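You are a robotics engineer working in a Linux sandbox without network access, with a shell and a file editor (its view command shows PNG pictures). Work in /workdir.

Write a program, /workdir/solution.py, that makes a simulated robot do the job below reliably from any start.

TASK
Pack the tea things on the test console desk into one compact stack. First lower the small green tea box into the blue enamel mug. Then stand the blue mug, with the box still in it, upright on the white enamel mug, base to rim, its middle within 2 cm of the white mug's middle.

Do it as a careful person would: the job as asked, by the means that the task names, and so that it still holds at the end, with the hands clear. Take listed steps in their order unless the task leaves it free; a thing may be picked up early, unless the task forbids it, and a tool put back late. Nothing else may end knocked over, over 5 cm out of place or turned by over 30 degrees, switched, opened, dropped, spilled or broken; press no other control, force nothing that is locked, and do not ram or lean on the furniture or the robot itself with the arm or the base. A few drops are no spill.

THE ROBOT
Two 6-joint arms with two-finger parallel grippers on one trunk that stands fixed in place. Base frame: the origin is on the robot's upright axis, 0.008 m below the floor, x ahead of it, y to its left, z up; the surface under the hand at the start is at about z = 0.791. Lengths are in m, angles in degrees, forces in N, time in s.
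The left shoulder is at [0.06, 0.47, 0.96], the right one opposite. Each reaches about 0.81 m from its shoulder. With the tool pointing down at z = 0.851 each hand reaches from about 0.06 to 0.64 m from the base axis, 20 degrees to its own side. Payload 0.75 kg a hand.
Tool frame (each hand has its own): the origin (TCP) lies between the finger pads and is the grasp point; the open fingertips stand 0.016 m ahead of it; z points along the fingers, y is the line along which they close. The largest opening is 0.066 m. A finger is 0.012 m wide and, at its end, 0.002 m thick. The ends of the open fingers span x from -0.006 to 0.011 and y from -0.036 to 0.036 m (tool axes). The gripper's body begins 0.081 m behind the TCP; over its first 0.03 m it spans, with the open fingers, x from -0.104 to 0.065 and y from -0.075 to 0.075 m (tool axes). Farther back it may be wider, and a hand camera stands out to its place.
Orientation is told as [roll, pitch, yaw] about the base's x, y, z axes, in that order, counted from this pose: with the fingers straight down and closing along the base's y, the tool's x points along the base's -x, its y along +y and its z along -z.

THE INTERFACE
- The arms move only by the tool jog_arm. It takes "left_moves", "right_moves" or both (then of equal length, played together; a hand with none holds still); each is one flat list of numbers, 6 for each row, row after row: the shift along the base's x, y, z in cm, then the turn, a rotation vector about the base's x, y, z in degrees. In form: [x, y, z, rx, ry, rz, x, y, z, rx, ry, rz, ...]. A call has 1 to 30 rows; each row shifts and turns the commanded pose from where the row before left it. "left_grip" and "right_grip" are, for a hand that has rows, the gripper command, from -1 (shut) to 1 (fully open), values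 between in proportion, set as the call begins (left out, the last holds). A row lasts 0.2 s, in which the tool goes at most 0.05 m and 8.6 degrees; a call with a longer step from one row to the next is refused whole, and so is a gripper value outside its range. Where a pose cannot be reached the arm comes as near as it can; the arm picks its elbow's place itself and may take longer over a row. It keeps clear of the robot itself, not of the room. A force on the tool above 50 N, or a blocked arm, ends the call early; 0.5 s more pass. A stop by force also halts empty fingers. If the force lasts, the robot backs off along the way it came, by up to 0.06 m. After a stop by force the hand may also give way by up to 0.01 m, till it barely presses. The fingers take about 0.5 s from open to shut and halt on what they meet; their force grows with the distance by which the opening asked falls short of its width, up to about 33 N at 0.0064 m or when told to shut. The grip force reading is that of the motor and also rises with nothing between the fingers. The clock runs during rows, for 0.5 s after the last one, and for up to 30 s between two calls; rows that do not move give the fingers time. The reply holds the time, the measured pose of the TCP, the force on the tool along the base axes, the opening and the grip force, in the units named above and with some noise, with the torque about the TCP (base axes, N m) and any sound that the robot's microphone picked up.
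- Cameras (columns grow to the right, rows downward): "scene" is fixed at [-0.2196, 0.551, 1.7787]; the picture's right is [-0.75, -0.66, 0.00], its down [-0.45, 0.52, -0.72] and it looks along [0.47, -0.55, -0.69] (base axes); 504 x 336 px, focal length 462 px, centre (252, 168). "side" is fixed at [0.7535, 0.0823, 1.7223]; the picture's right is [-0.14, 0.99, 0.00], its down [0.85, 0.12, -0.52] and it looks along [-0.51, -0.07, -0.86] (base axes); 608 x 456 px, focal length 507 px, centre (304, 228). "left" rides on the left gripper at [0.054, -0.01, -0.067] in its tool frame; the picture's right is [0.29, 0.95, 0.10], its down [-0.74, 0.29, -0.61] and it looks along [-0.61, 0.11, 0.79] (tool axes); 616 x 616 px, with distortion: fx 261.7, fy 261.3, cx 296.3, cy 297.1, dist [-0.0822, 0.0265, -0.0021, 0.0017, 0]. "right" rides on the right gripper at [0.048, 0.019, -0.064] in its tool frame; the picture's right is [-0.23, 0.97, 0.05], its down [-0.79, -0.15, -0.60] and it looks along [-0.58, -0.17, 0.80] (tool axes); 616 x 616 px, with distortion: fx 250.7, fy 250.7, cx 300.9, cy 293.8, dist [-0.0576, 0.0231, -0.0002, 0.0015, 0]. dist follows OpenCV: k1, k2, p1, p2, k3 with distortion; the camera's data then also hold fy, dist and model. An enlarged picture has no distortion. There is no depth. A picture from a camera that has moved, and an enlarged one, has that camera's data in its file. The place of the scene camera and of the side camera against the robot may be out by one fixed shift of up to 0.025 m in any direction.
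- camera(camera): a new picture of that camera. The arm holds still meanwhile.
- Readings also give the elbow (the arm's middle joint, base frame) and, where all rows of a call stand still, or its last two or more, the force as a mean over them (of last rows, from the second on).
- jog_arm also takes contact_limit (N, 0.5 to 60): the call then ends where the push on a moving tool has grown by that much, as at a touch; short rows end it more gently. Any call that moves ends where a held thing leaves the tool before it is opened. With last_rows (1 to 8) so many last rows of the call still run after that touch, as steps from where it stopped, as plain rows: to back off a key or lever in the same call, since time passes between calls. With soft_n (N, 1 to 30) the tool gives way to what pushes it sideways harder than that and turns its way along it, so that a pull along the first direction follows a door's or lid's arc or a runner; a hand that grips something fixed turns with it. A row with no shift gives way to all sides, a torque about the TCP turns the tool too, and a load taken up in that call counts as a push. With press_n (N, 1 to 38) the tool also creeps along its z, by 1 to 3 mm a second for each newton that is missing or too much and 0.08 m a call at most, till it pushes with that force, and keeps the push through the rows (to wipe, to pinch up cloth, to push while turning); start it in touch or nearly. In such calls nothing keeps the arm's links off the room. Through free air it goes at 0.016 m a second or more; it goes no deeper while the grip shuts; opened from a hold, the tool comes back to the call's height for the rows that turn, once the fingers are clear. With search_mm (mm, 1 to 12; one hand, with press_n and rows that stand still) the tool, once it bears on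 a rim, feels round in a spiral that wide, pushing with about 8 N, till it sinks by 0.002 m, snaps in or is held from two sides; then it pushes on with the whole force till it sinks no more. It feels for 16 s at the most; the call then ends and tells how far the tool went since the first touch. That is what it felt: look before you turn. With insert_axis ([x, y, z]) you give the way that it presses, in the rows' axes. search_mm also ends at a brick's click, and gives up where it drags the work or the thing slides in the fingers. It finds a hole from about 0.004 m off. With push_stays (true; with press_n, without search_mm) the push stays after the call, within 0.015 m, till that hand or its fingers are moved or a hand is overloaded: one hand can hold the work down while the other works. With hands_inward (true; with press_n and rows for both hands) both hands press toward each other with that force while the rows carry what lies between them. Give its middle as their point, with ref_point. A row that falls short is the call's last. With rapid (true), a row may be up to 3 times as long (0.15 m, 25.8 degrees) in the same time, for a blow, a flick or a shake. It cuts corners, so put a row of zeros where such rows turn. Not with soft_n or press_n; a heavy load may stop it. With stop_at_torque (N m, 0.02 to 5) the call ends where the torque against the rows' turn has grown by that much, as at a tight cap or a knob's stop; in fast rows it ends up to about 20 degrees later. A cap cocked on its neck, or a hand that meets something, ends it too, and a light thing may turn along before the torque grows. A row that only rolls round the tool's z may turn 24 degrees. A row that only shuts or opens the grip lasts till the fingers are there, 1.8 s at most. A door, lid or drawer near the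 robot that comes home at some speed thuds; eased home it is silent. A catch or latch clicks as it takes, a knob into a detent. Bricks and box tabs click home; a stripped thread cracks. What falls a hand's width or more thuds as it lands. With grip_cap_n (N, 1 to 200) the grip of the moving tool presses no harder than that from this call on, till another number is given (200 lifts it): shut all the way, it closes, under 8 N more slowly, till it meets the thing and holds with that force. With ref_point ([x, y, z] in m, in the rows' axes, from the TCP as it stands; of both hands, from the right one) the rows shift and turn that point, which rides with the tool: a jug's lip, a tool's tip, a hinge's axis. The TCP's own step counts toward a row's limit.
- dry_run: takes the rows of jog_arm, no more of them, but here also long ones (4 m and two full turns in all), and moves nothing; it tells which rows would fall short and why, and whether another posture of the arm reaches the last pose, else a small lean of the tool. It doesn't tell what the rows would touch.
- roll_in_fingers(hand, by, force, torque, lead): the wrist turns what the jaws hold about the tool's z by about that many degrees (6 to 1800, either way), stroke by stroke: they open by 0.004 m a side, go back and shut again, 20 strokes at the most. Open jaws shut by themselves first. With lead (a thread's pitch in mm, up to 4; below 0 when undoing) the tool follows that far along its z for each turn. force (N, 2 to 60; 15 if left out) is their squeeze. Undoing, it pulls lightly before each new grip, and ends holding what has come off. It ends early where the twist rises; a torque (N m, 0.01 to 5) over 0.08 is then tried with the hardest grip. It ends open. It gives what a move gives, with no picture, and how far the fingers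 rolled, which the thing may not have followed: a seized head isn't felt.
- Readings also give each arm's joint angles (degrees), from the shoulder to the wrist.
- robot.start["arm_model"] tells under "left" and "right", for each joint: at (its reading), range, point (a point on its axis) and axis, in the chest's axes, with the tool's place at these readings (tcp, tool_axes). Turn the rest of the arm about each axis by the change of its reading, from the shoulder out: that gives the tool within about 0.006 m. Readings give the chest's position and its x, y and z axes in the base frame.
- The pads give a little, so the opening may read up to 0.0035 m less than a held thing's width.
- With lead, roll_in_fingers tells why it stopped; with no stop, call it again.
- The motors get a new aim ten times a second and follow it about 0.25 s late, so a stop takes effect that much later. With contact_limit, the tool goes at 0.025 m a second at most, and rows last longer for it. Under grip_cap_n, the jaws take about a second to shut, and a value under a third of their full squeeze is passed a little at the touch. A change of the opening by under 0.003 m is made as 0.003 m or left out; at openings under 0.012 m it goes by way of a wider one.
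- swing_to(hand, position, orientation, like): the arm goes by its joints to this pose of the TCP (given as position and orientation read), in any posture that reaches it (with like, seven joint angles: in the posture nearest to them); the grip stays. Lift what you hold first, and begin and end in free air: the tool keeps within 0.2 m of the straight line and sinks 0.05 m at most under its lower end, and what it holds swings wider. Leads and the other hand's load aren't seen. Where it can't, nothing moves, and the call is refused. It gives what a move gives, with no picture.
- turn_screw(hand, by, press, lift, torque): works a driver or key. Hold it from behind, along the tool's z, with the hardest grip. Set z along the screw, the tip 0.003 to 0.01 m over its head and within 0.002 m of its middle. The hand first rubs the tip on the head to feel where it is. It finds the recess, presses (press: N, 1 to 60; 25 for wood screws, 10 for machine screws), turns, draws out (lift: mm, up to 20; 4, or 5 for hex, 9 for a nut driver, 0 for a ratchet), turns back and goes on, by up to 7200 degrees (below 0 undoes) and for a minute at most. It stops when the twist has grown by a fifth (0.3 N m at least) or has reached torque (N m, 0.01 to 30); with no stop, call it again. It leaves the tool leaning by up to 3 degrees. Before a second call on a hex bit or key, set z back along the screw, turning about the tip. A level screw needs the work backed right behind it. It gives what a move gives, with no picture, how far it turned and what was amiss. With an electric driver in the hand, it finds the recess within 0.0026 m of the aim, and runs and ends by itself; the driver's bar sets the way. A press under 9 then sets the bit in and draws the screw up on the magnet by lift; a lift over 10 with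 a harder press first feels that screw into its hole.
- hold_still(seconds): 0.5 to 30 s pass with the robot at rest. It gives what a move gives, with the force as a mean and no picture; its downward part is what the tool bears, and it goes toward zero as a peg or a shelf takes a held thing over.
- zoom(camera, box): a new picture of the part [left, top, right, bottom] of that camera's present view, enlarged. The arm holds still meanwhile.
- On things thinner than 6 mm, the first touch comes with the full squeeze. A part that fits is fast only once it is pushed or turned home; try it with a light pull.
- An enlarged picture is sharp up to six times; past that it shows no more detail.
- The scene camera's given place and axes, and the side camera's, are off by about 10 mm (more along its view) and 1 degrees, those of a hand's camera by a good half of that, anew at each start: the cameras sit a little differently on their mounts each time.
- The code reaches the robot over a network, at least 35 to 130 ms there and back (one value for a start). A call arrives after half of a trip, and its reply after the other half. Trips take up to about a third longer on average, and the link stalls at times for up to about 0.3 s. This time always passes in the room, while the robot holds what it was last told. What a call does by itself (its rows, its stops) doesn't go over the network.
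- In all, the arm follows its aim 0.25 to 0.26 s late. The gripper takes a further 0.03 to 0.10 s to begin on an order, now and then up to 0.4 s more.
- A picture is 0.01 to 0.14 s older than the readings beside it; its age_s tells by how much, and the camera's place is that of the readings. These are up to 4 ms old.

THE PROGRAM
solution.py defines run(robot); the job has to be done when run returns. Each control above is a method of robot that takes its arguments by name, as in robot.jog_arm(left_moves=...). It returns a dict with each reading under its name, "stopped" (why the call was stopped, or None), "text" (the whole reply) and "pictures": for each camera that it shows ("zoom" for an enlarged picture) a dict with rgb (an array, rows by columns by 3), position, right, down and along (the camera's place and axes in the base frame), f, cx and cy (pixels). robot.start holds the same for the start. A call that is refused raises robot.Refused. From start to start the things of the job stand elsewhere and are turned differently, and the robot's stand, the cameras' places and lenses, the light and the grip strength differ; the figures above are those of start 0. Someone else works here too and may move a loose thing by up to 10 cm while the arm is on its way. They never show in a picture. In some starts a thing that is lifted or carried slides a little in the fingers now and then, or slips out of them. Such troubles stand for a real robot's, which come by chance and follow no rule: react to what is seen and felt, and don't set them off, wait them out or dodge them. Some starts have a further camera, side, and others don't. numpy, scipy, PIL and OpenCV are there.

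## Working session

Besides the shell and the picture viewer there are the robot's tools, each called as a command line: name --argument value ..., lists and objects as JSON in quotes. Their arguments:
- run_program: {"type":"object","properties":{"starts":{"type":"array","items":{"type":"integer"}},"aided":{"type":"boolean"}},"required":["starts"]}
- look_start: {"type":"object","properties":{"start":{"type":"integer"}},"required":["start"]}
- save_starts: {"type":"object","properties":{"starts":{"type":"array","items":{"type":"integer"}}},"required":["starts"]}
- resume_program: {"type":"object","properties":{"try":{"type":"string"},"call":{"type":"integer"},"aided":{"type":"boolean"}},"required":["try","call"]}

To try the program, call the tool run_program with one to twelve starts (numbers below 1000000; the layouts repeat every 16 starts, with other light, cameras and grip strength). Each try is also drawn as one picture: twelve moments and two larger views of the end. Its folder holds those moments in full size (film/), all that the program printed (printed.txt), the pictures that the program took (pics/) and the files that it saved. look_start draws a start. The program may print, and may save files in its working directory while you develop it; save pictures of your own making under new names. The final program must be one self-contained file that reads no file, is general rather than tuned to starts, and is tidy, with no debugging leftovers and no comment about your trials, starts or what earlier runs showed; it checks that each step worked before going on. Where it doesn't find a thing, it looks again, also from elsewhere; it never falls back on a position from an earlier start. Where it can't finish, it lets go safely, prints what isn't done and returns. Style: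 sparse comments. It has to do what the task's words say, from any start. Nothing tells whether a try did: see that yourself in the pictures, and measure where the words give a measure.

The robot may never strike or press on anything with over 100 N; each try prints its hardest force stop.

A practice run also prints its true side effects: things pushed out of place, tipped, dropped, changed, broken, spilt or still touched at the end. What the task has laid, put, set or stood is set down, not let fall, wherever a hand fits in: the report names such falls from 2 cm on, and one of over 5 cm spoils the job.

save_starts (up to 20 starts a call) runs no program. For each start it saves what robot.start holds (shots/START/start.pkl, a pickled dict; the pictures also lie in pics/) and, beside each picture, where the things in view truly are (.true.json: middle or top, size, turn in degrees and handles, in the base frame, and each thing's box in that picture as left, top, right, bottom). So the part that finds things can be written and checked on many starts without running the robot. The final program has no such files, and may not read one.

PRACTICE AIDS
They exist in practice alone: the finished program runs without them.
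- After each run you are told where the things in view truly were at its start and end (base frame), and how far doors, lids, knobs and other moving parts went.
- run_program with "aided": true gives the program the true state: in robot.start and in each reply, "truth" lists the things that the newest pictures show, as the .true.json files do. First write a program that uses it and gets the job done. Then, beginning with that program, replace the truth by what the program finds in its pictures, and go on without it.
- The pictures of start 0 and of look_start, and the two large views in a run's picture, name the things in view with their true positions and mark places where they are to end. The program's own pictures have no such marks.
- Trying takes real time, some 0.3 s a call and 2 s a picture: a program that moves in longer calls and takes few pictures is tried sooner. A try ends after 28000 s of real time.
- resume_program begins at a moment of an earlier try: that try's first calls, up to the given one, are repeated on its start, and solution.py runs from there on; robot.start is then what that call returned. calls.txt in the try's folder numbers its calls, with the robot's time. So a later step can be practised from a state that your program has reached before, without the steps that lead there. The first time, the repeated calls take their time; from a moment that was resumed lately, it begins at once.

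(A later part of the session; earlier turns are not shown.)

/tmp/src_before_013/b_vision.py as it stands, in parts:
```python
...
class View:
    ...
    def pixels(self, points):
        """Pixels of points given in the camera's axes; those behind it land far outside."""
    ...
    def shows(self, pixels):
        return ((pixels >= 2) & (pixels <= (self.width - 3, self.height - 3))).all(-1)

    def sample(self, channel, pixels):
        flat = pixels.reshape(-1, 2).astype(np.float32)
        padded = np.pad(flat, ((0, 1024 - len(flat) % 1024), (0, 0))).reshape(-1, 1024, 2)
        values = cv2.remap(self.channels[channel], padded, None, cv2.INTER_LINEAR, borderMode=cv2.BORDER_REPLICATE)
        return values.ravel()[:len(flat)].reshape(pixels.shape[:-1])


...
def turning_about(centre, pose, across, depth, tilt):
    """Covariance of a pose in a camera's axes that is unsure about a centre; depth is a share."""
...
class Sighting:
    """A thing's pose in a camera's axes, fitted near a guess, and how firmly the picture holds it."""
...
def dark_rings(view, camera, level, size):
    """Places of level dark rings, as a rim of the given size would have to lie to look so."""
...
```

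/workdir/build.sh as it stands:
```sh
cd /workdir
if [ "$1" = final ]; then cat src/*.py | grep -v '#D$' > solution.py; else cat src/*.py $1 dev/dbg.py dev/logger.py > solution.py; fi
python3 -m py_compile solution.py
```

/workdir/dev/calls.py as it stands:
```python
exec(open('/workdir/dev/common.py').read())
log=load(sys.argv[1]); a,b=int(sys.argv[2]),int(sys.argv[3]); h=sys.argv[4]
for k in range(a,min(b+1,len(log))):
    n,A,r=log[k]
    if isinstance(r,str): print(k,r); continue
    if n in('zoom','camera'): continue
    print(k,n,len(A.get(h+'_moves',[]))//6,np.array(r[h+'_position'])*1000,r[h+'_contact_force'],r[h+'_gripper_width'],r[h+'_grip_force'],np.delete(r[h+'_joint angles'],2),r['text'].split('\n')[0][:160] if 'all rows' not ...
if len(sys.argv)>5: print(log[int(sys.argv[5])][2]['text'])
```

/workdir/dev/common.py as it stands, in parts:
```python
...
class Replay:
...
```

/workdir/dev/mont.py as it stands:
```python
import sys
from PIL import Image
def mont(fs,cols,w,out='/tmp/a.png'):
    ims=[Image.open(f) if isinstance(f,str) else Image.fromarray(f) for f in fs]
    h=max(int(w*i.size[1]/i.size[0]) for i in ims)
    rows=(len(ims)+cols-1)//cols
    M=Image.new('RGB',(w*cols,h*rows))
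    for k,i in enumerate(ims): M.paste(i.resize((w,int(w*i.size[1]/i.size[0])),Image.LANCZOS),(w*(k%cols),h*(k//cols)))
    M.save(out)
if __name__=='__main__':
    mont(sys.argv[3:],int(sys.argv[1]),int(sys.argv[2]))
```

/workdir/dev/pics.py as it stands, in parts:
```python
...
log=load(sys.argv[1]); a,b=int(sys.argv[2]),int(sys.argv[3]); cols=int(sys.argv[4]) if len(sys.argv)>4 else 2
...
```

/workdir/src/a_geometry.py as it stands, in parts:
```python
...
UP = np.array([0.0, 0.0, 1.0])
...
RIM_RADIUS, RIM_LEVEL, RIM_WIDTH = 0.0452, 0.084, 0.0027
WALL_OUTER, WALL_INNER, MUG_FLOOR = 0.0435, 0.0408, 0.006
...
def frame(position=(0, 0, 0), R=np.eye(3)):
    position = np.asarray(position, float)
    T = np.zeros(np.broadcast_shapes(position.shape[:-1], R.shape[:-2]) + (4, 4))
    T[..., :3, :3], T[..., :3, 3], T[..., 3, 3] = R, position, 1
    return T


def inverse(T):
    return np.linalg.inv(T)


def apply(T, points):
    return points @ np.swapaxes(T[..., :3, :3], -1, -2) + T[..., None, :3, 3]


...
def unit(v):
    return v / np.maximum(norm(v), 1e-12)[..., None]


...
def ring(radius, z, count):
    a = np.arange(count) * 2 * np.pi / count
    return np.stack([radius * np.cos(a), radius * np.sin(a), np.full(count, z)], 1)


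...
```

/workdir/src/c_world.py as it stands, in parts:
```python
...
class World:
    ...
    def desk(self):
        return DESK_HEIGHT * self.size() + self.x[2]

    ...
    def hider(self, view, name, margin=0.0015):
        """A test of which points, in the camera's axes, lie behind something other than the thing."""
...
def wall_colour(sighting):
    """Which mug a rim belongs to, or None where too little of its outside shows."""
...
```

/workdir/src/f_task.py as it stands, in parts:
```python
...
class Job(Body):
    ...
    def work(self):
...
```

View /workdir/runs/016_start209/film.png

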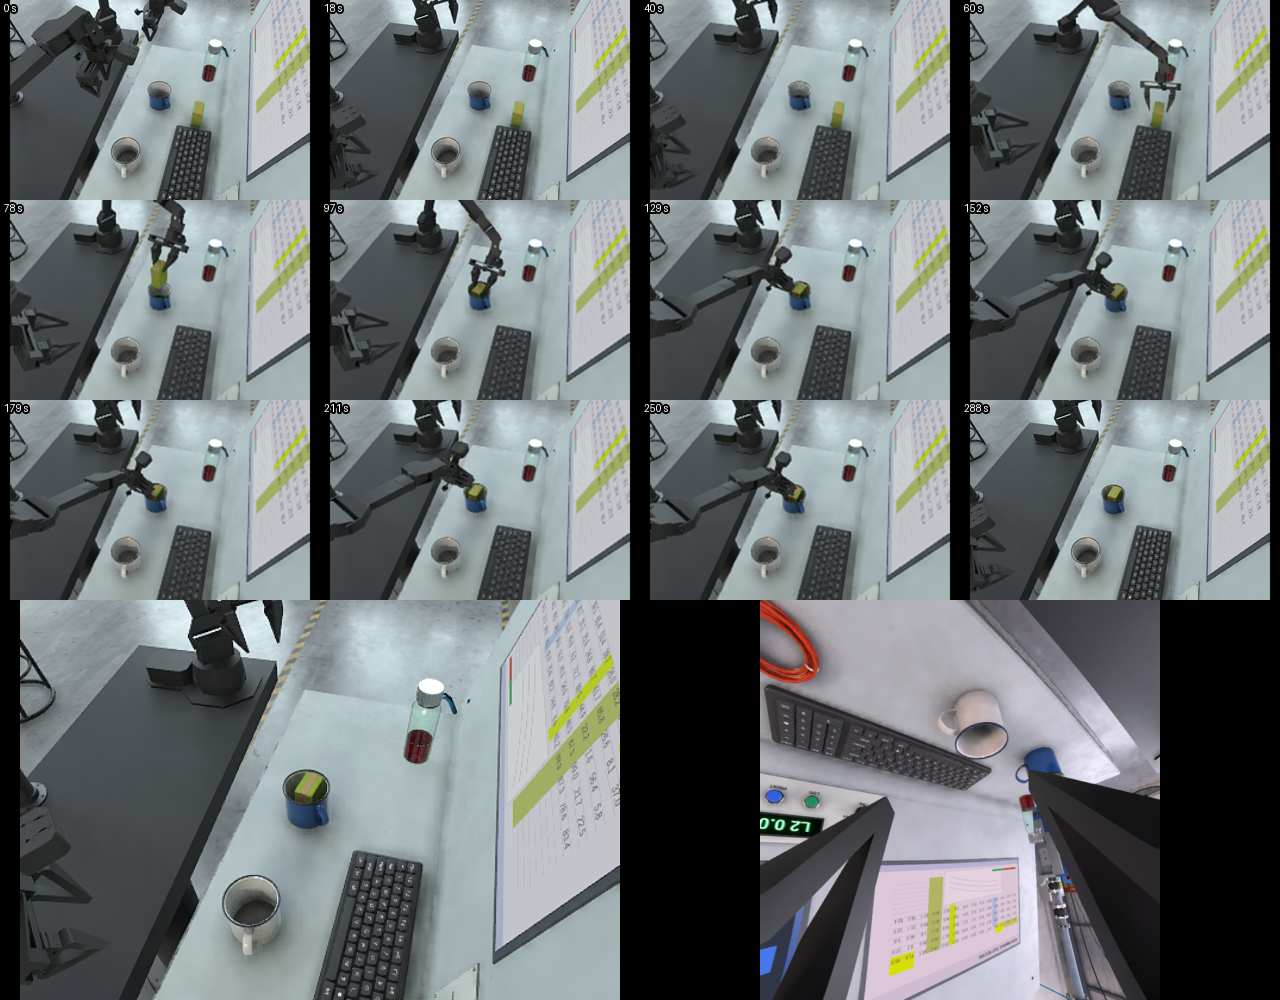

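View /workdir/runs/016_start213/film.png

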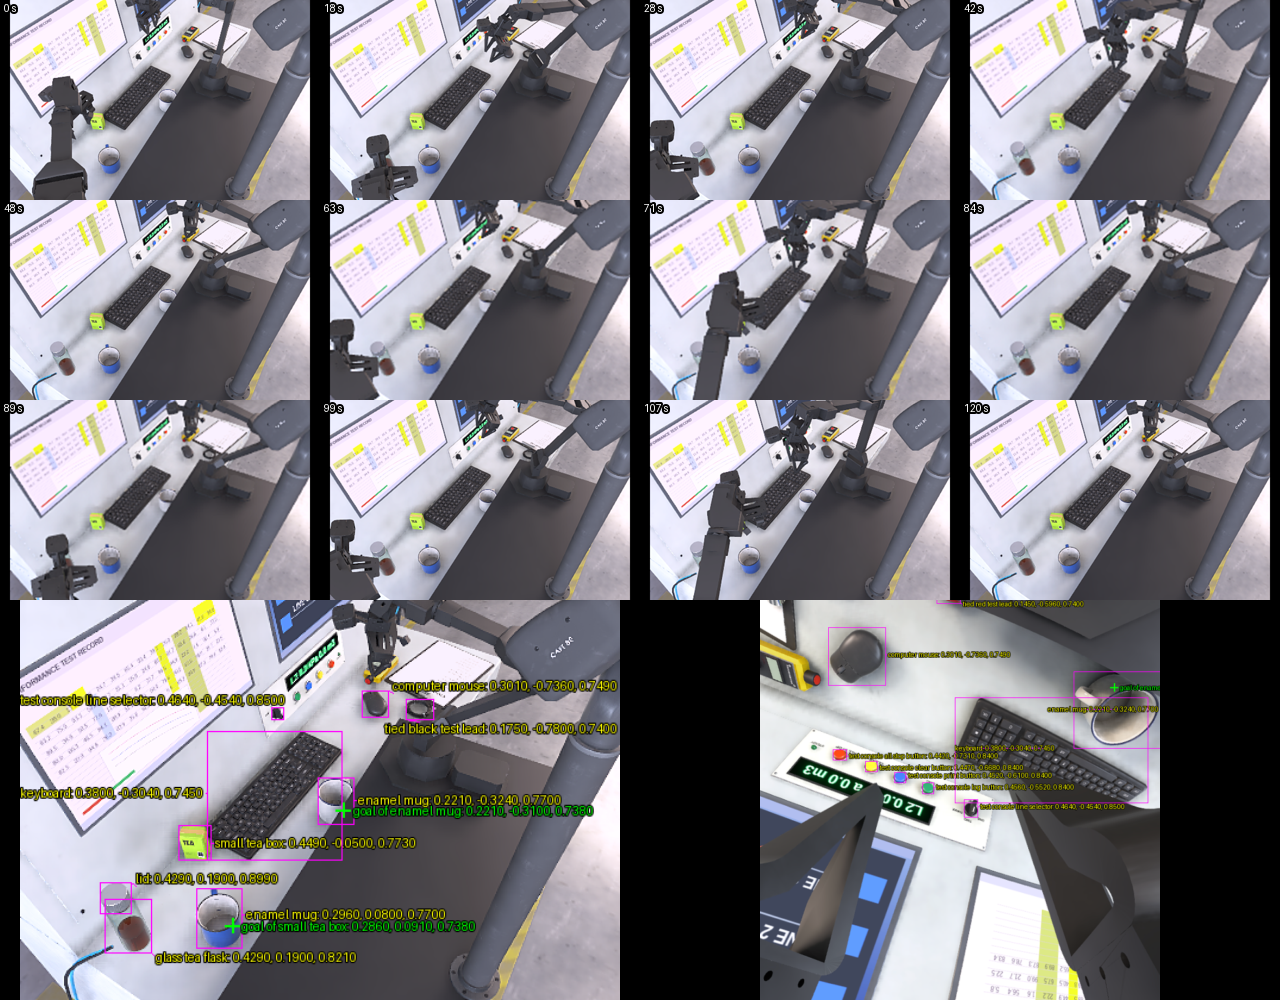

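```bash
cd /workdir && ls runs/016_start213 runs/016_start213/pics | tr '\n' ' '; echo; sed -n 36,75p runs/016_start209/calls.txt | cut -c1-200; cat dev/common.py; cat dev/dbg.py
```

```text
runs/016_start213: calls.txt film film.png pics printed.txt solution.py  runs/016_start213/pics: 000_left.json 000_left.png 000_right.json 000_right.png 000_scene.json 000_scene.png 000_side.json 000_side.png 011_scene.json 011_scene.png 012_right.json 012_right.png 013_left.json 013_left.png 014_side.json 014_side.png 015_zoom.json 015_zoom.png 016_zoom.json 016_zoom.png 017_zoom.json 017_zoom.png 018_zoom.json 018_zoom.png 019_zoom.json 019_zoom.png 020_zoom.json 020_zoom.png 021_zoom.json 021_zoom.png 023_zoom.json 023_zoom.png 026_scene.json 026_scene.png 027_right.json 027_right.png 028_left.json 028_left.png 029_side.json 029_side.png 033_scene.json 033_scene.png 034_right.json 034_right.png 035_left.json 035_left.png 036_side.json 036_side.png 041_scene.json 041_scene.png 042_right.json 042_right.png 043_left.json 043_left.png 044_side.json 044_side.png 048_scene.json 048_scene.png 049_right.json 049_right.png 050_left.json 050_left.png 051_side.json 051_side.png 055_scene.json 055_scene.png 056_right.json 056_right.png 057_left.json 057_left.png 058_side.json 058_side.png 062_scene.json 062_scene.png 063_right.json 063_right.png 064_left.json 064_left.png 065_side.json 065_side.png 070_scene.json 070_scene.png 071_right.json 071_right.png 072_left.json 072_left.png 073_side.json 073_side.png 077_scene.json 077_scene.png 078_right.json 078_right.png 079_left.json 079_left.png 080_side.json 080_side.png 084_scene.json 084_scene.png 085_right.json 085_right.png 086_left.json 086_left.png 087_side.json 087_side.png 091_scene.json 091_scene.png 092_right.json 092_right.png 093_left.json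 093_left.png 094_side.json 094_side.png 098_scene.json 098_scene.png 099_right.json 099_right.png 100_left.json 100_left.png 101_side.json 101_side.png 
36 50.1 s zoom
37 51.7 s jog_arm
38 52.9 s jog_arm
39 54.2 s jog_arm
40 55.4 s jog_arm
41 56.6 s jog_arm
42 56.7 s zoom
43 56.9 s zoom
44 57.0 s zoom
45 57.1 s zoom
46 58.7 s jog_arm
47 59.9 s jog_arm
48 60.0 s zoom
49 60.2 s zoom
50 60.3 s zoom
51 60.4 s zoom
52 64.0 s jog_arm
53 65.6 s jog_arm
54 65.8 s zoom
55 65.9 s zoom
56 66.0 s zoom
57 66.2 s zoom
58 71.9 s jog_arm
59 73.2 s jog_arm
60 73.3 s zoom
61 73.4 s zoom
62 73.6 s zoom
63 73.7 s zoom
64 75.4 s jog_arm
65 76.7 s jog_arm
66 77.9 s jog_arm
67 79.1 s jog_arm
68 80.3 s jog_arm
69 80.4 s zoom
70 80.6 s zoom
71 80.7 s zoom
72 80.9 s zoom
73 82.7 s jog_arm
74 83.9 s jog_arm
75 84.0 s zoom
import glob,pickle,json,sys,time,os
sys.path.insert(0,'/workdir/dev')
for _f in sorted(glob.glob('/workdir/src/*.py')): exec(compile(open(_f).read(),_f,'exec'))
from mont import mont
np.set_printoptions(precision=2,suppress=True,linewidth=220)
def truth_of(things):
    out={}
    mugs=sorted([t for t in things if 'mug' in t['name']],key=lambda t:-t['centre'][1]-10*(t['centre'][2]))
    if len(mugs)==2:
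        for n,t in zip(('blue','white'),mugs):
            s=sum(t['size'])/(.1242+.09+.0842); R=about(2,t['yaw']*DEG)
            out[n]=frame(np.array(t['centre'])-R@[HANDLE_OFFSET*s,0,MUG_HEIGHT*s/2],R); out['size']=s
        out['desk']=(out['white'][2,3]*2+t['foot_top_z'][0])/3
    for t in things:
        if 'tea box' in t['name']: out['box']=frame(t['centre'],about(2,t['yaw']*DEG))
        if 'flask' in t['name']: out['flask']=np.array(t['centre'])
    return out
def shot(s):
    d=pickle.load(open(f'/workdir/shots/{s}/start.pkl','rb')); T={}
    for f in glob.glob(f'/workdir/shots/{s}/pics/*.true.json'):
        for t in json.load(open(f))['things']: T[(t['name'],tuple(t['centre']))]=t
    return d,truth_of(list(T.values())),list(T.values())
def draw(im,view,name,pose,size,col,K=1,hidden=None):
    for pts,*_ in outline(name,inverse(pose)[:3,3],size):
        P=apply(pose,pts)
        if hidden is not None: P=P[~hidden(P)]
        for u in (view.pixels(P)+.5)*K-.5:
            if abs(u).max()<5000: cv2.circle(im,(int(round(u[0])),int(round(u[1]))),1,col,-1)
def none(p): return np.zeros(len(p),bool)
from PIL import Image
MM=np.array([1000]*3+[1/DEG]*3)
def dbg(*a): print(*a)
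def load(run):
    run=glob.glob(f'/workdir/runs/{run}')[0]
    log=pickle.load(open(run+'/log.pkl','rb'))
    files=sorted(f for f in glob.glob(run+'/pics/*.png') if not os.path.basename(f).startswith('000'))
    k=0
    for n,a,r in log[1:]:
        if isinstance(r,str): continue
        for c,p in r['pictures'].items():
            assert files[k].endswith(c+'.png'),(files[k],c)
            p['file']=files[k]; k+=1
    return log
def with_rgb(r):
    return {**r,'pictures':{c:({**p,'rgb':np.array(Image.open(p['file']).convert('RGB'))} if 'rgb' not in p else p) for c,p in r['pictures'].items()}}
class Replay:
    class Refused(Exception): pass
    class End(BaseException): pass
    def __init__(s,run): s.log=load(run); s.start=s.log[0][2]; s.k=0
    def __getattr__(s,n):
        def f(**k):
            s.k+=1
            if s.k>=len(s.log) or s.log[s.k][0]!=n or s.log[s.k][1].get('camera')!=k.get('camera'): raise s.End((s.k,n))
            r=s.log[s.k][2]
            if isinstance(r,str): raise s.Refused(r)
            return with_rgb(r)
        return f
exec(open('/workdir/dev/dbg.py').read())
_arms=None
def world_of(st):
    global _arms
    import copy
    if _arms is None: d=shot(0)[0]; _arms={h:Arm(h,d) for h in HANDS}
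    w=World.__new__(World); w.__dict__.update(copy.deepcopy(st)); w.arms=_arms; return w
def view_of(c,p):
    rgb=np.array(Image.open(p['file']).convert('RGB')); v=View(c,{**p,'rgb':rgb}); v.rgb=rgb; return v
def cases(pat='*'):
    for f in sorted(glob.glob(f'/workdir/dev/cases/{pat}.pkl')):
        for c in pickle.load(open(f,'rb')):
            c['run']=os.path.basename(f)[:-4]; yield c
def dbg_sightings(world,S,held):
    H={(s.view.camera,s.name):s for s in held}
    dbg('  see',' | '.join(n+': '+' '.join(f"{s.view.camera[:2]}{H.get((s.view.camera,n),s).matched}/{H.get((s.view.camera,n),s).expected}{'' if (s.view.camera,n) in H else 'x'}" for s in S if s.name==n) for n in dict.fromkeys(s.name for s in S)))
def dbg_state(job):
    w=job.world
    dbg('  #%d'%(job.robot.k if 'k' in job.robot.__dict__ else len(job.robot.log)-1),' '.join('%s %s y%.0f t%.1f'%(n,np.round(point(w.pose(n),np.array([HANDLE_OFFSET,0,MUG_HEIGHT/2])*w.size()*(n!='box'))*1000,1),yaw_of(w.pose(n))/DEG,tilt_of(w.pose(n))/DEG) for n in sorted(w.things)),'s%.3f'%w.size())
```

```bash
cd /workdir && ./build.sh && cat dev/mont.py dev/pics.py
```

```text
import sys
from PIL import Image
def mont(fs,cols,w,out='/tmp/a.png'):
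    ims=[Image.open(f) if isinstance(f,str) else Image.fromarray(f) for f in fs]
    h=max(int(w*i.size[1]/i.size[0]) for i in ims)
    rows=(len(ims)+cols-1)//cols
    M=Image.new('RGB',(w*cols,h*rows))
    for k,i in enumerate(ims): M.paste(i.resize((w,int(w*i.size[1]/i.size[0])),Image.LANCZOS),(w*(k%cols),h*(k//cols)))
    M.save(out)
if __name__=='__main__':
    mont(sys.argv[3:],int(sys.argv[1]),int(sys.argv[2]))
# pics.py run from to [cols]
exec(open('/workdir/dev/common.py').read())
if os.path.exists('/tmp/a.png'): os.remove('/tmp/a.png')
log=load(sys.argv[1]); a,b=int(sys.argv[2]),int(sys.argv[3]); cols=int(sys.argv[4]) if len(sys.argv)>4 else 2
mont([p['file'] for n,A,r in log[a:b+1] if not isinstance(r,str) for p in r['pictures'].values()],cols,1100//cols if cols<3 else 1400//cols)
```

run_program --starts '[209,213]' --aided true

```text
start 209: the program ran to its end; ended at 388 s after 317 calls; force stops 11, the hardest at 50 N; side effects: none; picture: runs/017_start209/film.png
truly, at the start (base frame, m): small tea box middle [0.56, 0.062, 0.85], turned -93.0 degrees; enamel mug middle [0.406, 0.116, 0.848], turned -49.0 degrees; enamel mug middle [0.344, -0.174, 0.848], turned -79.0 degrees; lid middle [0.591, 0.323, 0.989], turned -116.0 degrees; glass tea flask middle [0.591, 0.323, 0.903], turned -116.0 degrees; keyboard middle [0.537, -0.233, 0.818], turned -94.0 degrees
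truly, at the end (base frame, m): 
truly, parts that move: test console line selector turns from 0 (shut) to 120 (open) degrees: 60 at the start, 60 to 60 on the way, 60 at the end; test console log button slides from 0 (shut) to 4 (open) mm: -0 at the start, -0 to -0 on the way, -0 at the end
commanded pose is now the measured one
Trying again: stopped in row 3 (right hand): the force on the tool passed its limit at 50 N (the readings are from after the stop); the commanded pose is now the measured one
Trying again: stopped in row 2 (right hand): the force on the tool passed its limit at 50 N (the readings are from after the stop); the commanded pose is now the measured one
Trying again: stopped in row 4 (right hand): the force on the tool passed its limit at 50 N (the readings are from after the stop); the commanded pose is now the measured one
Trying again: stopped in row 3 (right hand): the force on the tool passed its limit at 50 N (the readings are from after the stop); the commanded pose is now the measured one
Trying again: stopped in row 4 (right hand): the arm was blocked; the commanded pose is now the measured one
Trying again: stopped in row 4 (right hand): the arm was blocked; the commanded pose is now the measured one
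Starting over: stopped in row 4 (right hand): the arm was blocked; the commanded pose is now the measured one
Starting over: stopped in row 5 (right hand): the held thing left the tool; the commanded pose is now the measured one
Trying again: stopped in row 5 (right hand): the force on the tool passed its limit at 50 N (the readings are from after the stop); the commanded pose is now the measured one
Trying again: stopped in row 2 (right hand): the force on the tool passed its limit at 50 N (the readings are from after the stop); the commanded pose is now the measured one
Trying again: stopped in row 4 (right hand): the force on the tool passed its limit at 50 N (the readings are from after the stop); the commanded pose is now the measured one
Trying again: stopped in row 4 (right hand): the force on the tool passed its limit at 50 N (the readings are from after the stop); the commanded pose is now the measured one
Trying again: stopped in row 3 (right hand): the force on the tool passed its limit at 50 N (the readings are from after the stop); the commanded pose is now the measured one
Trying again: stopped in row 4 (right hand): the force on the tool passed its limit at 50 N (the readings are from after the stop); the commanded pose is now the measured one
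Starting over: stopped in row 4 (right hand): the force on the tool passed its limit at 50 N (the readings are from after the stop); the commanded pose is now the measured one
Not done: the tea box is in the blue mug
Not done: the blue mug stands on the white mug

start 213: the program ran to its end; ended at 120 s after 86 calls; force stops 0; side effects: none; picture: runs/017_start213/film.png
truly, at the start (base frame, m): small tea box middle [0.449, -0.05, 0.773], turned -158.0 degrees; enamel mug middle [0.296, 0.08, 0.77], turned -46.0 degrees; enamel mug middle [0.221, -0.324, 0.77], turned -91.0 degrees; lid middle [0.429, 0.19, 0.899], turned -145.0 degrees; test console line selector middle [0.464, -0.454, 0.85], turned to 60.0 degrees (shut 0.0, open 120.0); test console log button middle [0.456, -0.552, 0.84], slid to -0.0 (shut 0.0, open 0.004); test console print button middle [0.452, -0.61, 0.84], slid to -0.0 (shut 0.0, open 0.004); glass tea flask middle [0.429, 0.19, 0.821], turned -145.0 degrees; test console clear button middle [0.447, -0.668, 0.84], slid to -0.0 (shut 0.0, open 0.004); test console all stop button middle [0.442, -0.731, 0.84], slid to -0.0 (shut 0.0, open 0.004); keyboard middle [0.38, -0.304, 0.745], turned -94.0 degrees; computer mouse middle [0.301, -0.736, 0.749], turned -137.0 degrees
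truly, at the end (base frame, m): small tea box middle [0.449, -0.05, 0.773], turned -158.0 degrees; enamel mug middle [0.296, 0.08, 0.77], turned -46.0 degrees; enamel mug middle [0.221, -0.324, 0.77], turned -91.0 degrees; test console log button middle [0.456, -0.552, 0.84], slid to -0.0 (shut 0.0, open 0.004); test console line selector middle [0.464, -0.454, 0.85], turned to 60.0 degrees (shut 0.0, open 120.0); test console print button middle [0.452, -0.61, 0.84], slid to -0.0 (shut 0.0, open 0.004); tied red test lead middle [0.145, -0.596, 0.74], turned -103.0 degrees; test console clear button middle [0.447, -0.668, 0.84], slid to -0.0 (shut 0.0, open 0.004); test console all stop button middle [0.442, -0.731, 0.84], slid to -0.0 (shut 0.0, open 0.004); computer mouse middle [0.301, -0.736, 0.749], turned -137.0 degrees; keyboard middle [0.38, -0.304, 0.745], turned -94.0 degrees; tied black test lead middle [0.175, -0.78, 0.74], turned -42.0 degrees; lid middle [0.429, 0.19, 0.899], turned -145.0 degrees; glass tea flask middle [0.429, 0.19, 0.821], turned -145.0 degrees
truly, parts that move: test console line selector turns from 0 (shut) to 120 (open) degrees: 60 at the start, 60 to 60 on the way, 60 at the end; test console log button slides from 0 (shut) to 4 (open) mm: -0 at the start, -0 to -0 on the way, -0 at the end; test console print button slides from 0 (shut) to 4 (open) mm: -0 at the start, -0 to -0 on the way, -0 at the end; test console clear button slides from 0 (shut) to 4 (open) mm: -0 at the start, -0 to -0 on the way, -0 at the end; test console all stop button slides from 0 (shut) to 4 (open) mm: -0 at the start, -0 to -0 on the way, -0 at the end
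Starting over: the white mug can't be seen
Starting over: the white mug can't be seen
Starting over: the white mug can't be seen
Not done: the tea box is in the blue mug
Not done: the blue mug stands on the white mug
```

```bash
cd /workdir && export OMP_NUM_THREADS=1; grep -v "^  see" runs/017_start209/dbg.txt | sed -n '/^plan blue/,$p' | head -14 | cut -c1-150; grep "^relay" runs/017_start209/dbg.txt; python3 dev/calls.py 017_start209 95 150 right | cut -c1-150; head -24 runs/017_start213/dbg.txt | cut -c1-150; python3 dev/pics.py 017_start213 9 12 2
```

```text
plan blue right False 45 1.5
route right 1 [221. 220. 214. 204. 190. 174. 154. 134. 108.  81.  64.  50.  40.  35.]
  #96 blue [401.5 115.2 844.4] y-51 t0.1 box [392.7 129.6 853.4] y69 t0.3 white [ 341.7 -174.1  844.6] y-78 t0.0 s1.019
  #100 blue [401.9 115.3 844.8] y-50 t0.1 box [393.1 129.6 853.8] y69 t0.4 white [ 342.2 -173.8  844.9] y-78 t0.0 s1.018
pick err [-18.2 -21.7  46.4  -1.3   0.1  -0.4]
  #109 blue [401.7 115.3 844.5] y-50 t0.2 box [392.9 129.5 853.6] y69 t0.4 white [ 342.  -173.8  844.7] y-78 t0.0 s1.018
pick err [ -6.9 -12.1  29.7  -0.6   0.4  -0.6]
  #118 blue [401.3 114.6 844.9] y-50 t0.2 box [392.6 128.8 854. ] y69 t0.5 white [ 341.7 -174.3  845.1] y-78 t0.0 s1.018
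pick err [ 1.3  1.1  0.8 -0.2 -0.2  0.1]
pick end [ 0.5 -0.   0.3  0.  -0.   0.1]
width 0.0055 0.0045 33.2
STOPPED stopped in row 5 (right hand): the held thing left the tool; the commanded pose is now the measured one
SETBACK stopped in row 5 (right hand): the held thing left the tool; the commanded pose is now the measured one
route right 1 [ 79.  82.  88.  98.  90.  86.  84. 100. 116. 130. 143. 153. 159. 162.]
relay 12.559429768082488 14.600889962915522 [-28.9  38.3  -0.7  -0.   -0.1  30. ]
95 jog_arm 0 [ 215.3 -222.4 1125.3] [1.6, -1.6, 3.3] 0.0181 0.0 [ 58.  -45.1 130.2  -0.3  39.8   0.1] time: 112.2
96 jog_arm 28 [348.2 120.  929.4] [-9.4, -22.1, -1.5] 0.0181 0.1 [ 66.   38.7  66.8 -12.4  33.1  21.3] time: 118.4
101 jog_arm 4 [357.4 130.8 908.3] [-10.5, -21.2, 1.0] 0.0181 0.1 [ 65.3  42.8  63.7 -10.7  31.3  19.6] time: 121.4
102 jog_arm 3 [360.3 130.8 909.4] [7.7, 18.0, 0.5] 0.0181 0.1 [ 65.1  42.8  63.6 -11.   30.9  20. ] time: 122.7
103 jog_arm 3 [360.3 127.8 905.4] [8.8, 14.8, -3.6] 0.0181 0.1 [ 65.1  42.8  64.1 -11.6  31.2  20.2] time: 123.9
104 jog_arm 3 [359.3 130.8 909.1] [-0.9, -0.9, -8.3] 0.0181 0.1 [ 65.1  42.8  63.6 -10.4  31.1  19.2] time: 125.1
105 jog_arm 3 [360.1 129.6 912.7] [7.8, 16.4, -6.2] 0.0181 0.1 [ 65.1  42.4  63.6 -11.2  31.5  20.1] time: 126.3
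110 jog_arm 4 [367.8 143.1 888.1] [-5.0, -8.7, 2.6] 0.0181 0.1 [ 64.9  47.2  60.3 -11.3  28.7  19.7] time: 129.2
111 jog_arm 3 [367.8 140.2 883.3] [1.4, 5.6, 5.0] 0.0181 0.1 [ 64.9  47.2  60.9 -11.7  28.6  19.8] time: 130.4
112 jog_arm 3 [365.9 140.4 880.9] [-12.6, -23.8, 0.9] 0.0181 0.1 [ 64.9  47.4  60.8 -10.5  28.9  19.2] time: 131.7
113 jog_arm 3 [367.  141.7 882.1] [-9.9, -18.0, 2.9] 0.0181 0.0 [ 64.8  47.5  60.6 -10.8  28.6  19.1] time: 132.9
114 jog_arm 3 [368.7 141.1 884. ] [-3.1, -7.2, -7.0] 0.0181 0.1 [ 64.9  47.5  60.2 -11.7  29.2  20.2] time: 134.1
119 jog_arm 3 [368.5 140.8 883.9] [12.6, 27.2, -4.1] 0.0181 0.1 [ 64.9  47.3  60.6 -11.9  28.8  20.5] time: 136.5
120 jog_arm 3 [368.2 140.5 883.8] [12.7, 27.7, -3.2] 0.0181 0.2 [ 64.9  47.2  60.9 -11.9  28.6  20.6] time: 137.8
121 jog_arm 3 [367.9 140.  883.5] [11.9, 27.2, -3.9] 0.0181 0.0 [ 64.9  47.1  61.2 -12.   28.4  20.7] time: 139.0
122 jog_arm 7 [368.4 139.8 884.4] [11.7, 26.6, -0.3] 0.0055 33.2 [ 64.8  46.9  61.5 -12.1  28.   20.5] time: 141.3
123 jog_arm 5 [359.9 125.3 924.3] [-2.5, -4.8, -1.0] 0.0 26.0 [ 65.   40.4  65.7 -11.3  30.3  20.1] time: 143.0
124 swing_to 0 [360.1 126.1 924.8] [7.2, 14.9, 0.5] 0.0 25.9 [ 65.   40.4  65.7 -11.3  30.   20.1] time: 143.9
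125 hold_still 0 [360.1 126.1 924.8] [6.5, 14.9, 1.2] 0.0 25.9 [ 65.   40.4  65.7 -11.3  30.   20.1] time: 146.0
126 hold_still 0 [360.1 126.1 924.8] [7.3, 14.8, 0.9] 0.0 26.0 [ 65.   40.4  65.7 -11.3  30.   20.1] time: 148.1
127 jog_arm 7 [359.6 126.4 924.7] [5.8, 15.5, 0.6] 0.012 0.1 [ 64.9  40.4  65.7 -10.6  30.   19.8] time: 150.3
128 jog_arm 28 [ 216.7 -314.2 1072.3] [5.5, 8.5, 5.4] 0.012 0.1 [ 42.4 -47.5 130.6   2.9  65.5   0.6] time: 156.7
129 jog_arm 7 [ 216.6 -314.9 1072. ] [5.7, 2.5, 2.2] 0.0659 0.1 [ 42.5 -47.5 130.6   2.7  65.8   0.6] time: 159.1
130 jog_arm 0 [ 216.6 -314.9 1072. ] [5.4, 2.1, 1.5] 0.0659 0.1 [ 42.5 -47.5 130.6   2.7  65.8   0.6] time: 160.7
143 jog_arm 7 [ 216.3 -314.9 1071.8] [3.9, 4.5, 0.8] 0.0178 0.0 [ 42.5 -47.5 130.6   2.7  65.9   0.6] time: 168.1
144 jog_arm 0 [ 216.3 -314.9 1071.8] [4.3, 4.2, 1.8] 0.0178 0.0 [ 42.5 -47.5 130.6   2.7  65.9   0.6] time: 169.8
145 jog_arm 28 [347.7 108.3 946.4] [-9.3, -20.7, -1.8] 0.0178 0.1 [64.  34.5 71.5 -3.1 30.1  9.4] time: 176.1
150 jog_arm 4 [354.8 121.5 915.2] [-9.9, -19.7, 0.8] 0.0178 0.0 [64.  39.5 69.  -3.7 27.1  9.7] time: 178.8
  see fingers: ri119/123 le96/121
  see blue: sc117/128 ri107/137 le101/131 si115/134
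handle blue 0.58 -0.36
  see box: sc104/107 ri100/104 le104/107 si106/107
  #20 blue [296.7  79.5 764.3] y-48 t0.0 box [451.6 -50.5 767.6] y22 t0.2 s0.940
  #26 blue [296.7  79.5 764.3] y-48 t0.0 box [451.6 -50.5 767.6] y22 t0.2 s0.940
  #32 blue [296.7  79.5 764.3] y-48 t0.0 box [451.6 -50.5 767.6] y22 t0.2 s0.940
  #38 blue [296.7  79.5 764.3] y-48 t0.0 box [451.6 -50.5 767.6] y22 t0.2 s0.940
SETBACK the white mug can't be seen
  #44 blue [296.7  79.5 764.3] y-48 t0.0 box [451.6 -50.5 767.6] y22 t0.2 s0.940
  #50 blue [296.7  79.5 764.3] y-48 t0.0 box [451.6 -50.5 767.6] y22 t0.2 s0.940
  #56 blue [296.7  79.5 764.3] y-48 t0.0 box [451.6 -50.5 767.6] y22 t0.2 s0.940
  #62 blue [296.7  79.5 764.3] y-48 t0.0 box [451.6 -50.5 767.6] y22 t0.2 s0.940
SETBACK the white mug can't be seen
  #68 blue [296.7  79.5 764.3] y-48 t0.0 box [451.6 -50.5 767.6] y22 t0.2 s0.940
  #74 blue [296.7  79.5 764.3] y-48 t0.0 box [451.6 -50.5 767.6] y22 t0.2 s0.940
  #80 blue [296.7  79.5 764.3] y-48 t0.0 box [451.6 -50.5 767.6] y22 t0.2 s0.940
  #86 blue [296.7  79.5 764.3] y-48 t0.0 box [451.6 -50.5 767.6] y22 t0.2 s0.940
SETBACK the white mug can't be seen
real 197 cpu 14
```

View /tmp/a.png

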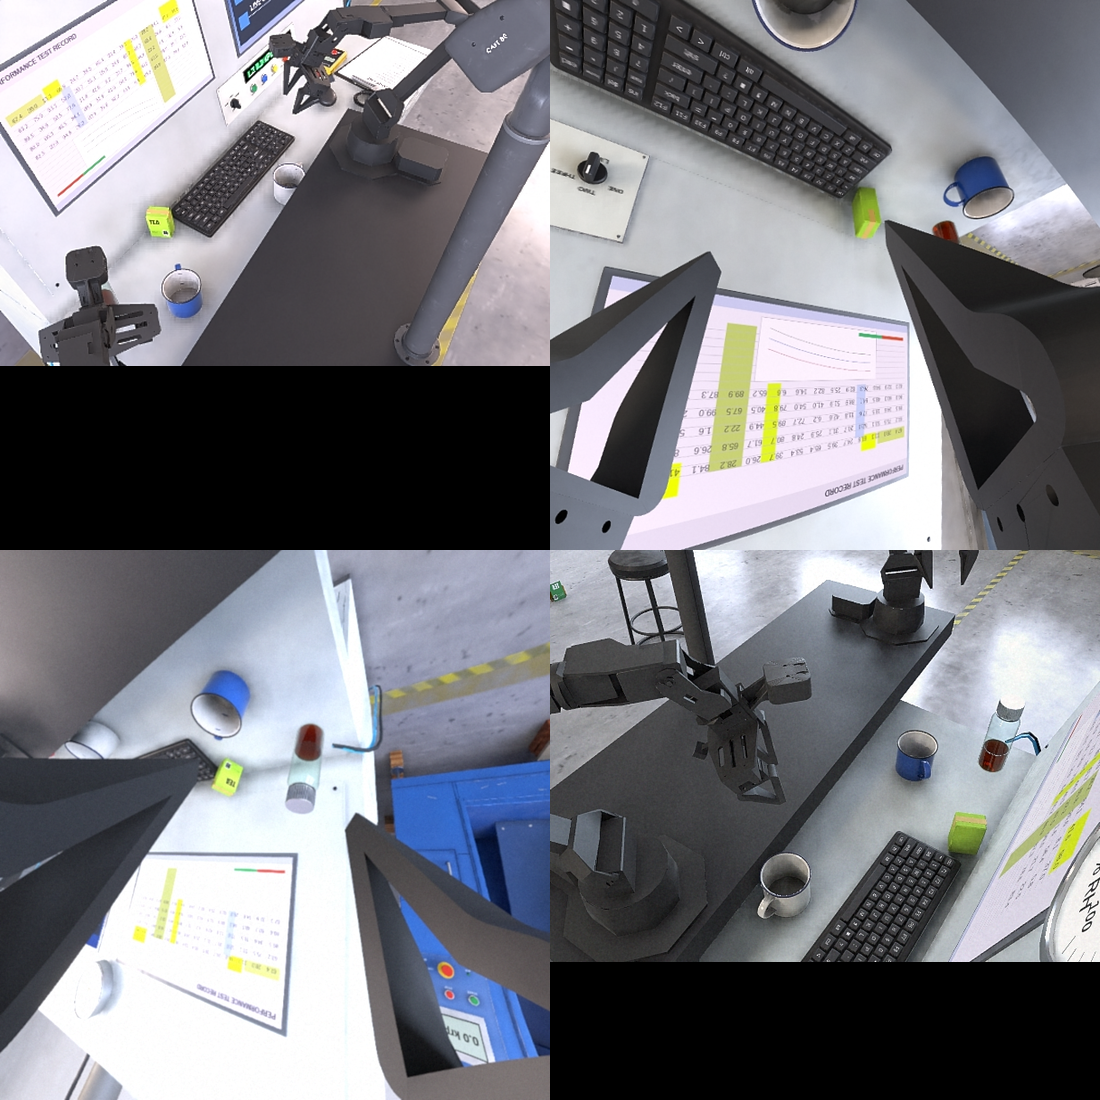

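```bash
cd /workdir && export OMP_NUM_THREADS=1; cat dev/upto.py; cat > /tmp/w.py <<'E'
exec(open('/workdir/dev/common.py').read())
R=Replay('017_start213'); job=Job(R)
old=rim_sightings
def rim_sightings(world,view):
    camera, size = world.camera(view), world.size()
    eye, level, top = camera[:3, 3], world.desk() + RIM_LEVEL * size, RIM_LEVEL * size * UP
    hidden = world.hider(view, "mug")
    if 'blue' in world.things:
      for centre in dark_rings(view, camera, level, size):
        guess = inverse(camera) @ frame(centre - top)
        s = Sighting(view, "mug", guess, size, turning_about(top, guess, 0.002, 0.03, 2.5), hidden)
        wall = np.concatenate([ring(WALL_OUTER * size, z * size, 36) for z in (0.02, 0.035, 0.05)])
        facing = (unit(wall * (1, 1, 0)) * unit(inverse(s.pose)[:3, 3] - wall)).sum(1) > 0.2
        px = view.pixels(apply(s.pose, wall[facing])); px=px[view.shows(px)]
        if centre[1]<-.2 and centre[0]<.3: print(R.k,view.camera,centre,s.matched,s.expected,s.good,wall_colour(s),len(px) and np.percentile(view.sample('grey',px),[10,40,70]))
    return old(world,view)
R.log=R.log[:39]
try: job.work()
except Replay.End as e: print(e)
E
python3 /tmp/w.py 2>&1 | grep -v "^  [#s]"; python3 dev/calls.py 017_start209 160 200 right | cut -c1-135; python3 dev/pics.py 017_start213 23 38 4
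```

```text
# helper: world of a run at a call number (replays the run's own program)
exec(open('/workdir/dev/common.py').read())
def upto(run_,call):
    cache=f'/tmp/upto_{run_}_{call}.pkl'
    if not os.path.exists(cache):
        G={}
        src=open(glob.glob(f'/workdir/runs/{run_}')[0]+'/solution.py').read()
        exec(src[:src.rindex('# ======== development only')],G)
        G['dbg']=lambda *a:None; G['MM']=MM
        R=Replay(run_); R.log=R.log[:call+1]; jobs=[]
        init=G['Job'].__init__
        def new(s,r): jobs.append(s); init(s,r)
        G['Job'].__init__=new
        try: G['run'](R)
        except (R.End,RuntimeError) as e: print('end',e)
        pickle.dump({k:v for k,v in jobs[0].world.__dict__.items() if k!='arms'},open(cache,'wb'))
    return world_of(pickle.load(open(cache,'rb')))
handle blue 0.58 -0.36
16 right [ 0.22 -0.31  0.8 ] 38 38 True None 0
16 left [ 0.22 -0.33  0.79] 0 5 False white [0.4  0.8  0.97]
26 scene [ 0.22 -0.31  0.81] 42 54 True None [0.27 0.28 0.92]
32 scene [ 0.26 -0.4   0.71] 41 55 True None [0.27 0.39 0.98]
38 scene [ 0.22 -0.31  0.81] 42 54 True None [0.26 0.28 0.91]
38 right [ 0.22 -0.31  0.81] 51 51 True None [0.3  0.33 0.68]
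38 right [ 0.22 -0.31  0.72] 0 43 False None [0.27 0.34 0.37]
Starting over: the white mug can't be seen
SETBACK the white mug can't be seen
(39, 'jog_arm')
162 jog_arm 7 [365.3 131.9 883. ] [-6.7, -12.7, 4.6] 0.0055 33.6 [63.6 44.7 66.2 -4.3 24.2  9.1] time: 187.3
163 jog_arm 5 [354.7 114.9 888.9] [19.0, 39.4, -15.7] 0.0048 32.9 [63.7 41.1 70.2 -3.6 26.8  8.6] time: 188.9
164 jog_arm 4 [355.1 113.6 889.1] [8.9, 17.2, -21.6] 0.0048 33.2 [63.8 41.  70.4 -4.1 26.9  9.3] time: 190.4
165 jog_arm 4 [354.5 114.8 889.8] [12.0, 26.5, -23.6] 0.0048 33.4 [63.8 41.  70.4 -3.5 26.5  8.8] time: 191.9
166 jog_arm 4 [354.6 115.1 891.5] [9.1, 21.3, -26.4] 0.0048 32.8 [63.8 41.  70.1 -3.4 27.2  8.6] time: 193.3
167 jog_arm 4 [354.5 114.5 889.9] [-3.1, -3.5, -1.2] 0.0048 32.9 [63.7 41.  70.4 -3.4 26.8  8.8] time: 194.3
168 swing_to 0 [354.8 114.2 889.8] [2.5, 4.1, -7.7] 0.0048 32.9 [63.7 41.  70.4 -3.7 26.9  9.1] time: 195.2
169 hold_still 0 [354.5 114.3 889.8] [2.5, 5.4, -8.2] 0.0048 33.0 [63.7 41.  70.4 -3.5 26.9  8.9] time: 197.3
170 jog_arm 4 [355.4 115.7 892.5] [11.3, 23.3, -26.8] 0.0048 32.9 [63.8 41.  70.  -4.  26.9  8.8] time: 198.8
171 jog_arm 4 [356.5 115.6 892.9] [-0.1, 0.9, -1.3] 0.0048 33.1 [63.7 40.9 70.  -3.8 26.7  9. ] time: 199.8
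172 swing_to 0 [356.2 115.7 892.8] [6.9, 15.6, -8.3] 0.0048 33.6 [63.7 41.  70.  -3.7 26.8  8.7] time: 200.6
173 hold_still 0 [356.3 115.6 892.9] [8.6, 17.9, -7.8] 0.0048 32.4 [63.7 41.  70.  -3.8 26.8  8.7] time: 202.8
174 jog_arm 4 [356.7 115.1 892.3] [1.3, 0.3, -1.2] 0.0048 32.3 [63.7 40.9 70.1 -4.1 26.8  9.2] time: 204.0
175 swing_to 0 [356.  114.6 891.7] [-2.3, -1.2, -11.3] 0.0048 33.1 [63.7 40.9 70.1 -3.9 27.1  9. ] time: 204.9
176 hold_still 0 [357.2 114.8 892.4] [6.5, 14.0, -8.1] 0.0048 32.6 [63.7 40.9 70.1 -4.5 26.8  9.7] time: 207.0
177 jog_arm 4 [356.2 114.5 890.8] [0.5, -1.1, -1.5] 0.0048 32.9 [63.7 40.9 70.3 -4.1 26.7  9.8] time: 208.2
178 swing_to 0 [355.5 114.  890.3] [-1.5, -0.5, -11.2] 0.0048 33.2 [63.7 40.9 70.3 -3.8 27.   9.5] time: 209.1
179 hold_still 0 [355.5 114.  890.2] [-1.9, -1.5, -11.5] 0.0048 33.2 [63.7 40.9 70.3 -3.8 27.   9.4] time: 211.2
180 jog_arm 4 [355.8 114.7 891.2] [0.7, 0.1, -1.2] 0.0048 32.7 [63.7 40.9 70.3 -3.7 26.7  9.1] time: 212.8
181 swing_to 0 [354.9 114.3 890.4] [-0.9, -0.8, -10.9] 0.0048 32.8 [63.7 40.9 70.3 -3.4 26.9  8.9] time: 213.7
182 hold_still 0 [355.3 115.1 891.3] [6.0, 15.0, -8.6] 0.0048 33.2 [63.7 40.9 70.3 -3.3 26.6  8.7] time: 215.8
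183 jog_arm 4 [356.1 114.9 891.8] [0.2, 0.4, -1.3] 0.0048 32.6 [63.6 40.9 70.2 -3.7 26.7  9. ] time: 217.4
184 swing_to 0 [355.7 114.8 891.6] [2.9, 5.5, -9.7] 0.0048 33.3 [63.7 40.9 70.2 -3.5 26.8  8.8] time: 218.3
185 hold_still 0 [356.1 114.6 891.6] [5.1, 9.4, -9.1] 0.0048 33.1 [63.7 40.9 70.2 -3.8 26.8  8.8] time: 220.4
186 jog_arm 4 [355.8 115.  891.7] [-0.6, -0.2, -1.1] 0.0048 32.9 [63.6 40.9 70.2 -3.4 26.6  8.7] time: 221.9
187 swing_to 0 [356.  114.9 891.7] [4.6, 9.2, -9.2] 0.0048 33.0 [63.7 40.9 70.2 -3.7 26.7  8.7] time: 222.7
188 hold_still 0 [356.1 114.8 891.7] [4.6, 8.4, -10.2] 0.0048 33.0 [63.7 40.9 70.2 -3.7 26.7  8.7] time: 224.8
189 jog_arm 1 [356.9 115.9 891.7] [8.8, 17.9, -5.3] 0.0048 33.2 [63.6 40.9 70.6 -3.9 25.5  8.8] time: 225.8
190 jog_arm 7 [357.2 117.  892.6] [10.1, 19.5, -4.7] 0.0168 0.1 [63.7 40.9 70.6 -4.1 25.   8.8] time: 228.0
191 jog_arm 6 [356.2 117.  961.6] [-1.5, -2.0, -9.3] 0.0168 0.1 [63.7 35.7 67.1 -2.8 32.2  6.8] time: 229.8
192 jog_arm 4 [356.7 115.3 947.4] [-8.7, -15.3, -0.1] 0.0168 0.0 [63.7 36.8 67.1 -3.4 32.6  7.6] time: 231.3
193 jog_arm 3 [355.5 115.2 939.3] [-10.9, -21.1, -1.9] 0.0168 0.1 [63.6 37.5 67.1 -2.6 32.8  7.2] time: 232.5
194 jog_arm 28 [ 217.3 -311.8 1078.1] [4.4, 8.9, 7.0] 0.0168 0.1 [ 42.7 -47.8 130.    2.9  65.1   0.5] time: 238.8
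195 jog_arm 7 [ 217.9 -313.  1078.2] [5.7, 8.5, 5.4] 0.0655 0.1 [ 41.9 -47.8 130.    3.6  65.3  -0.4] time: 241.1
196 jog_arm 0 [ 217.9 -313.  1078.2] [5.7, 7.8, 5.3] 0.0655 0.1 [ 41.9 -47.8 130.    3.6  65.3  -0.4] time: 242.7
```

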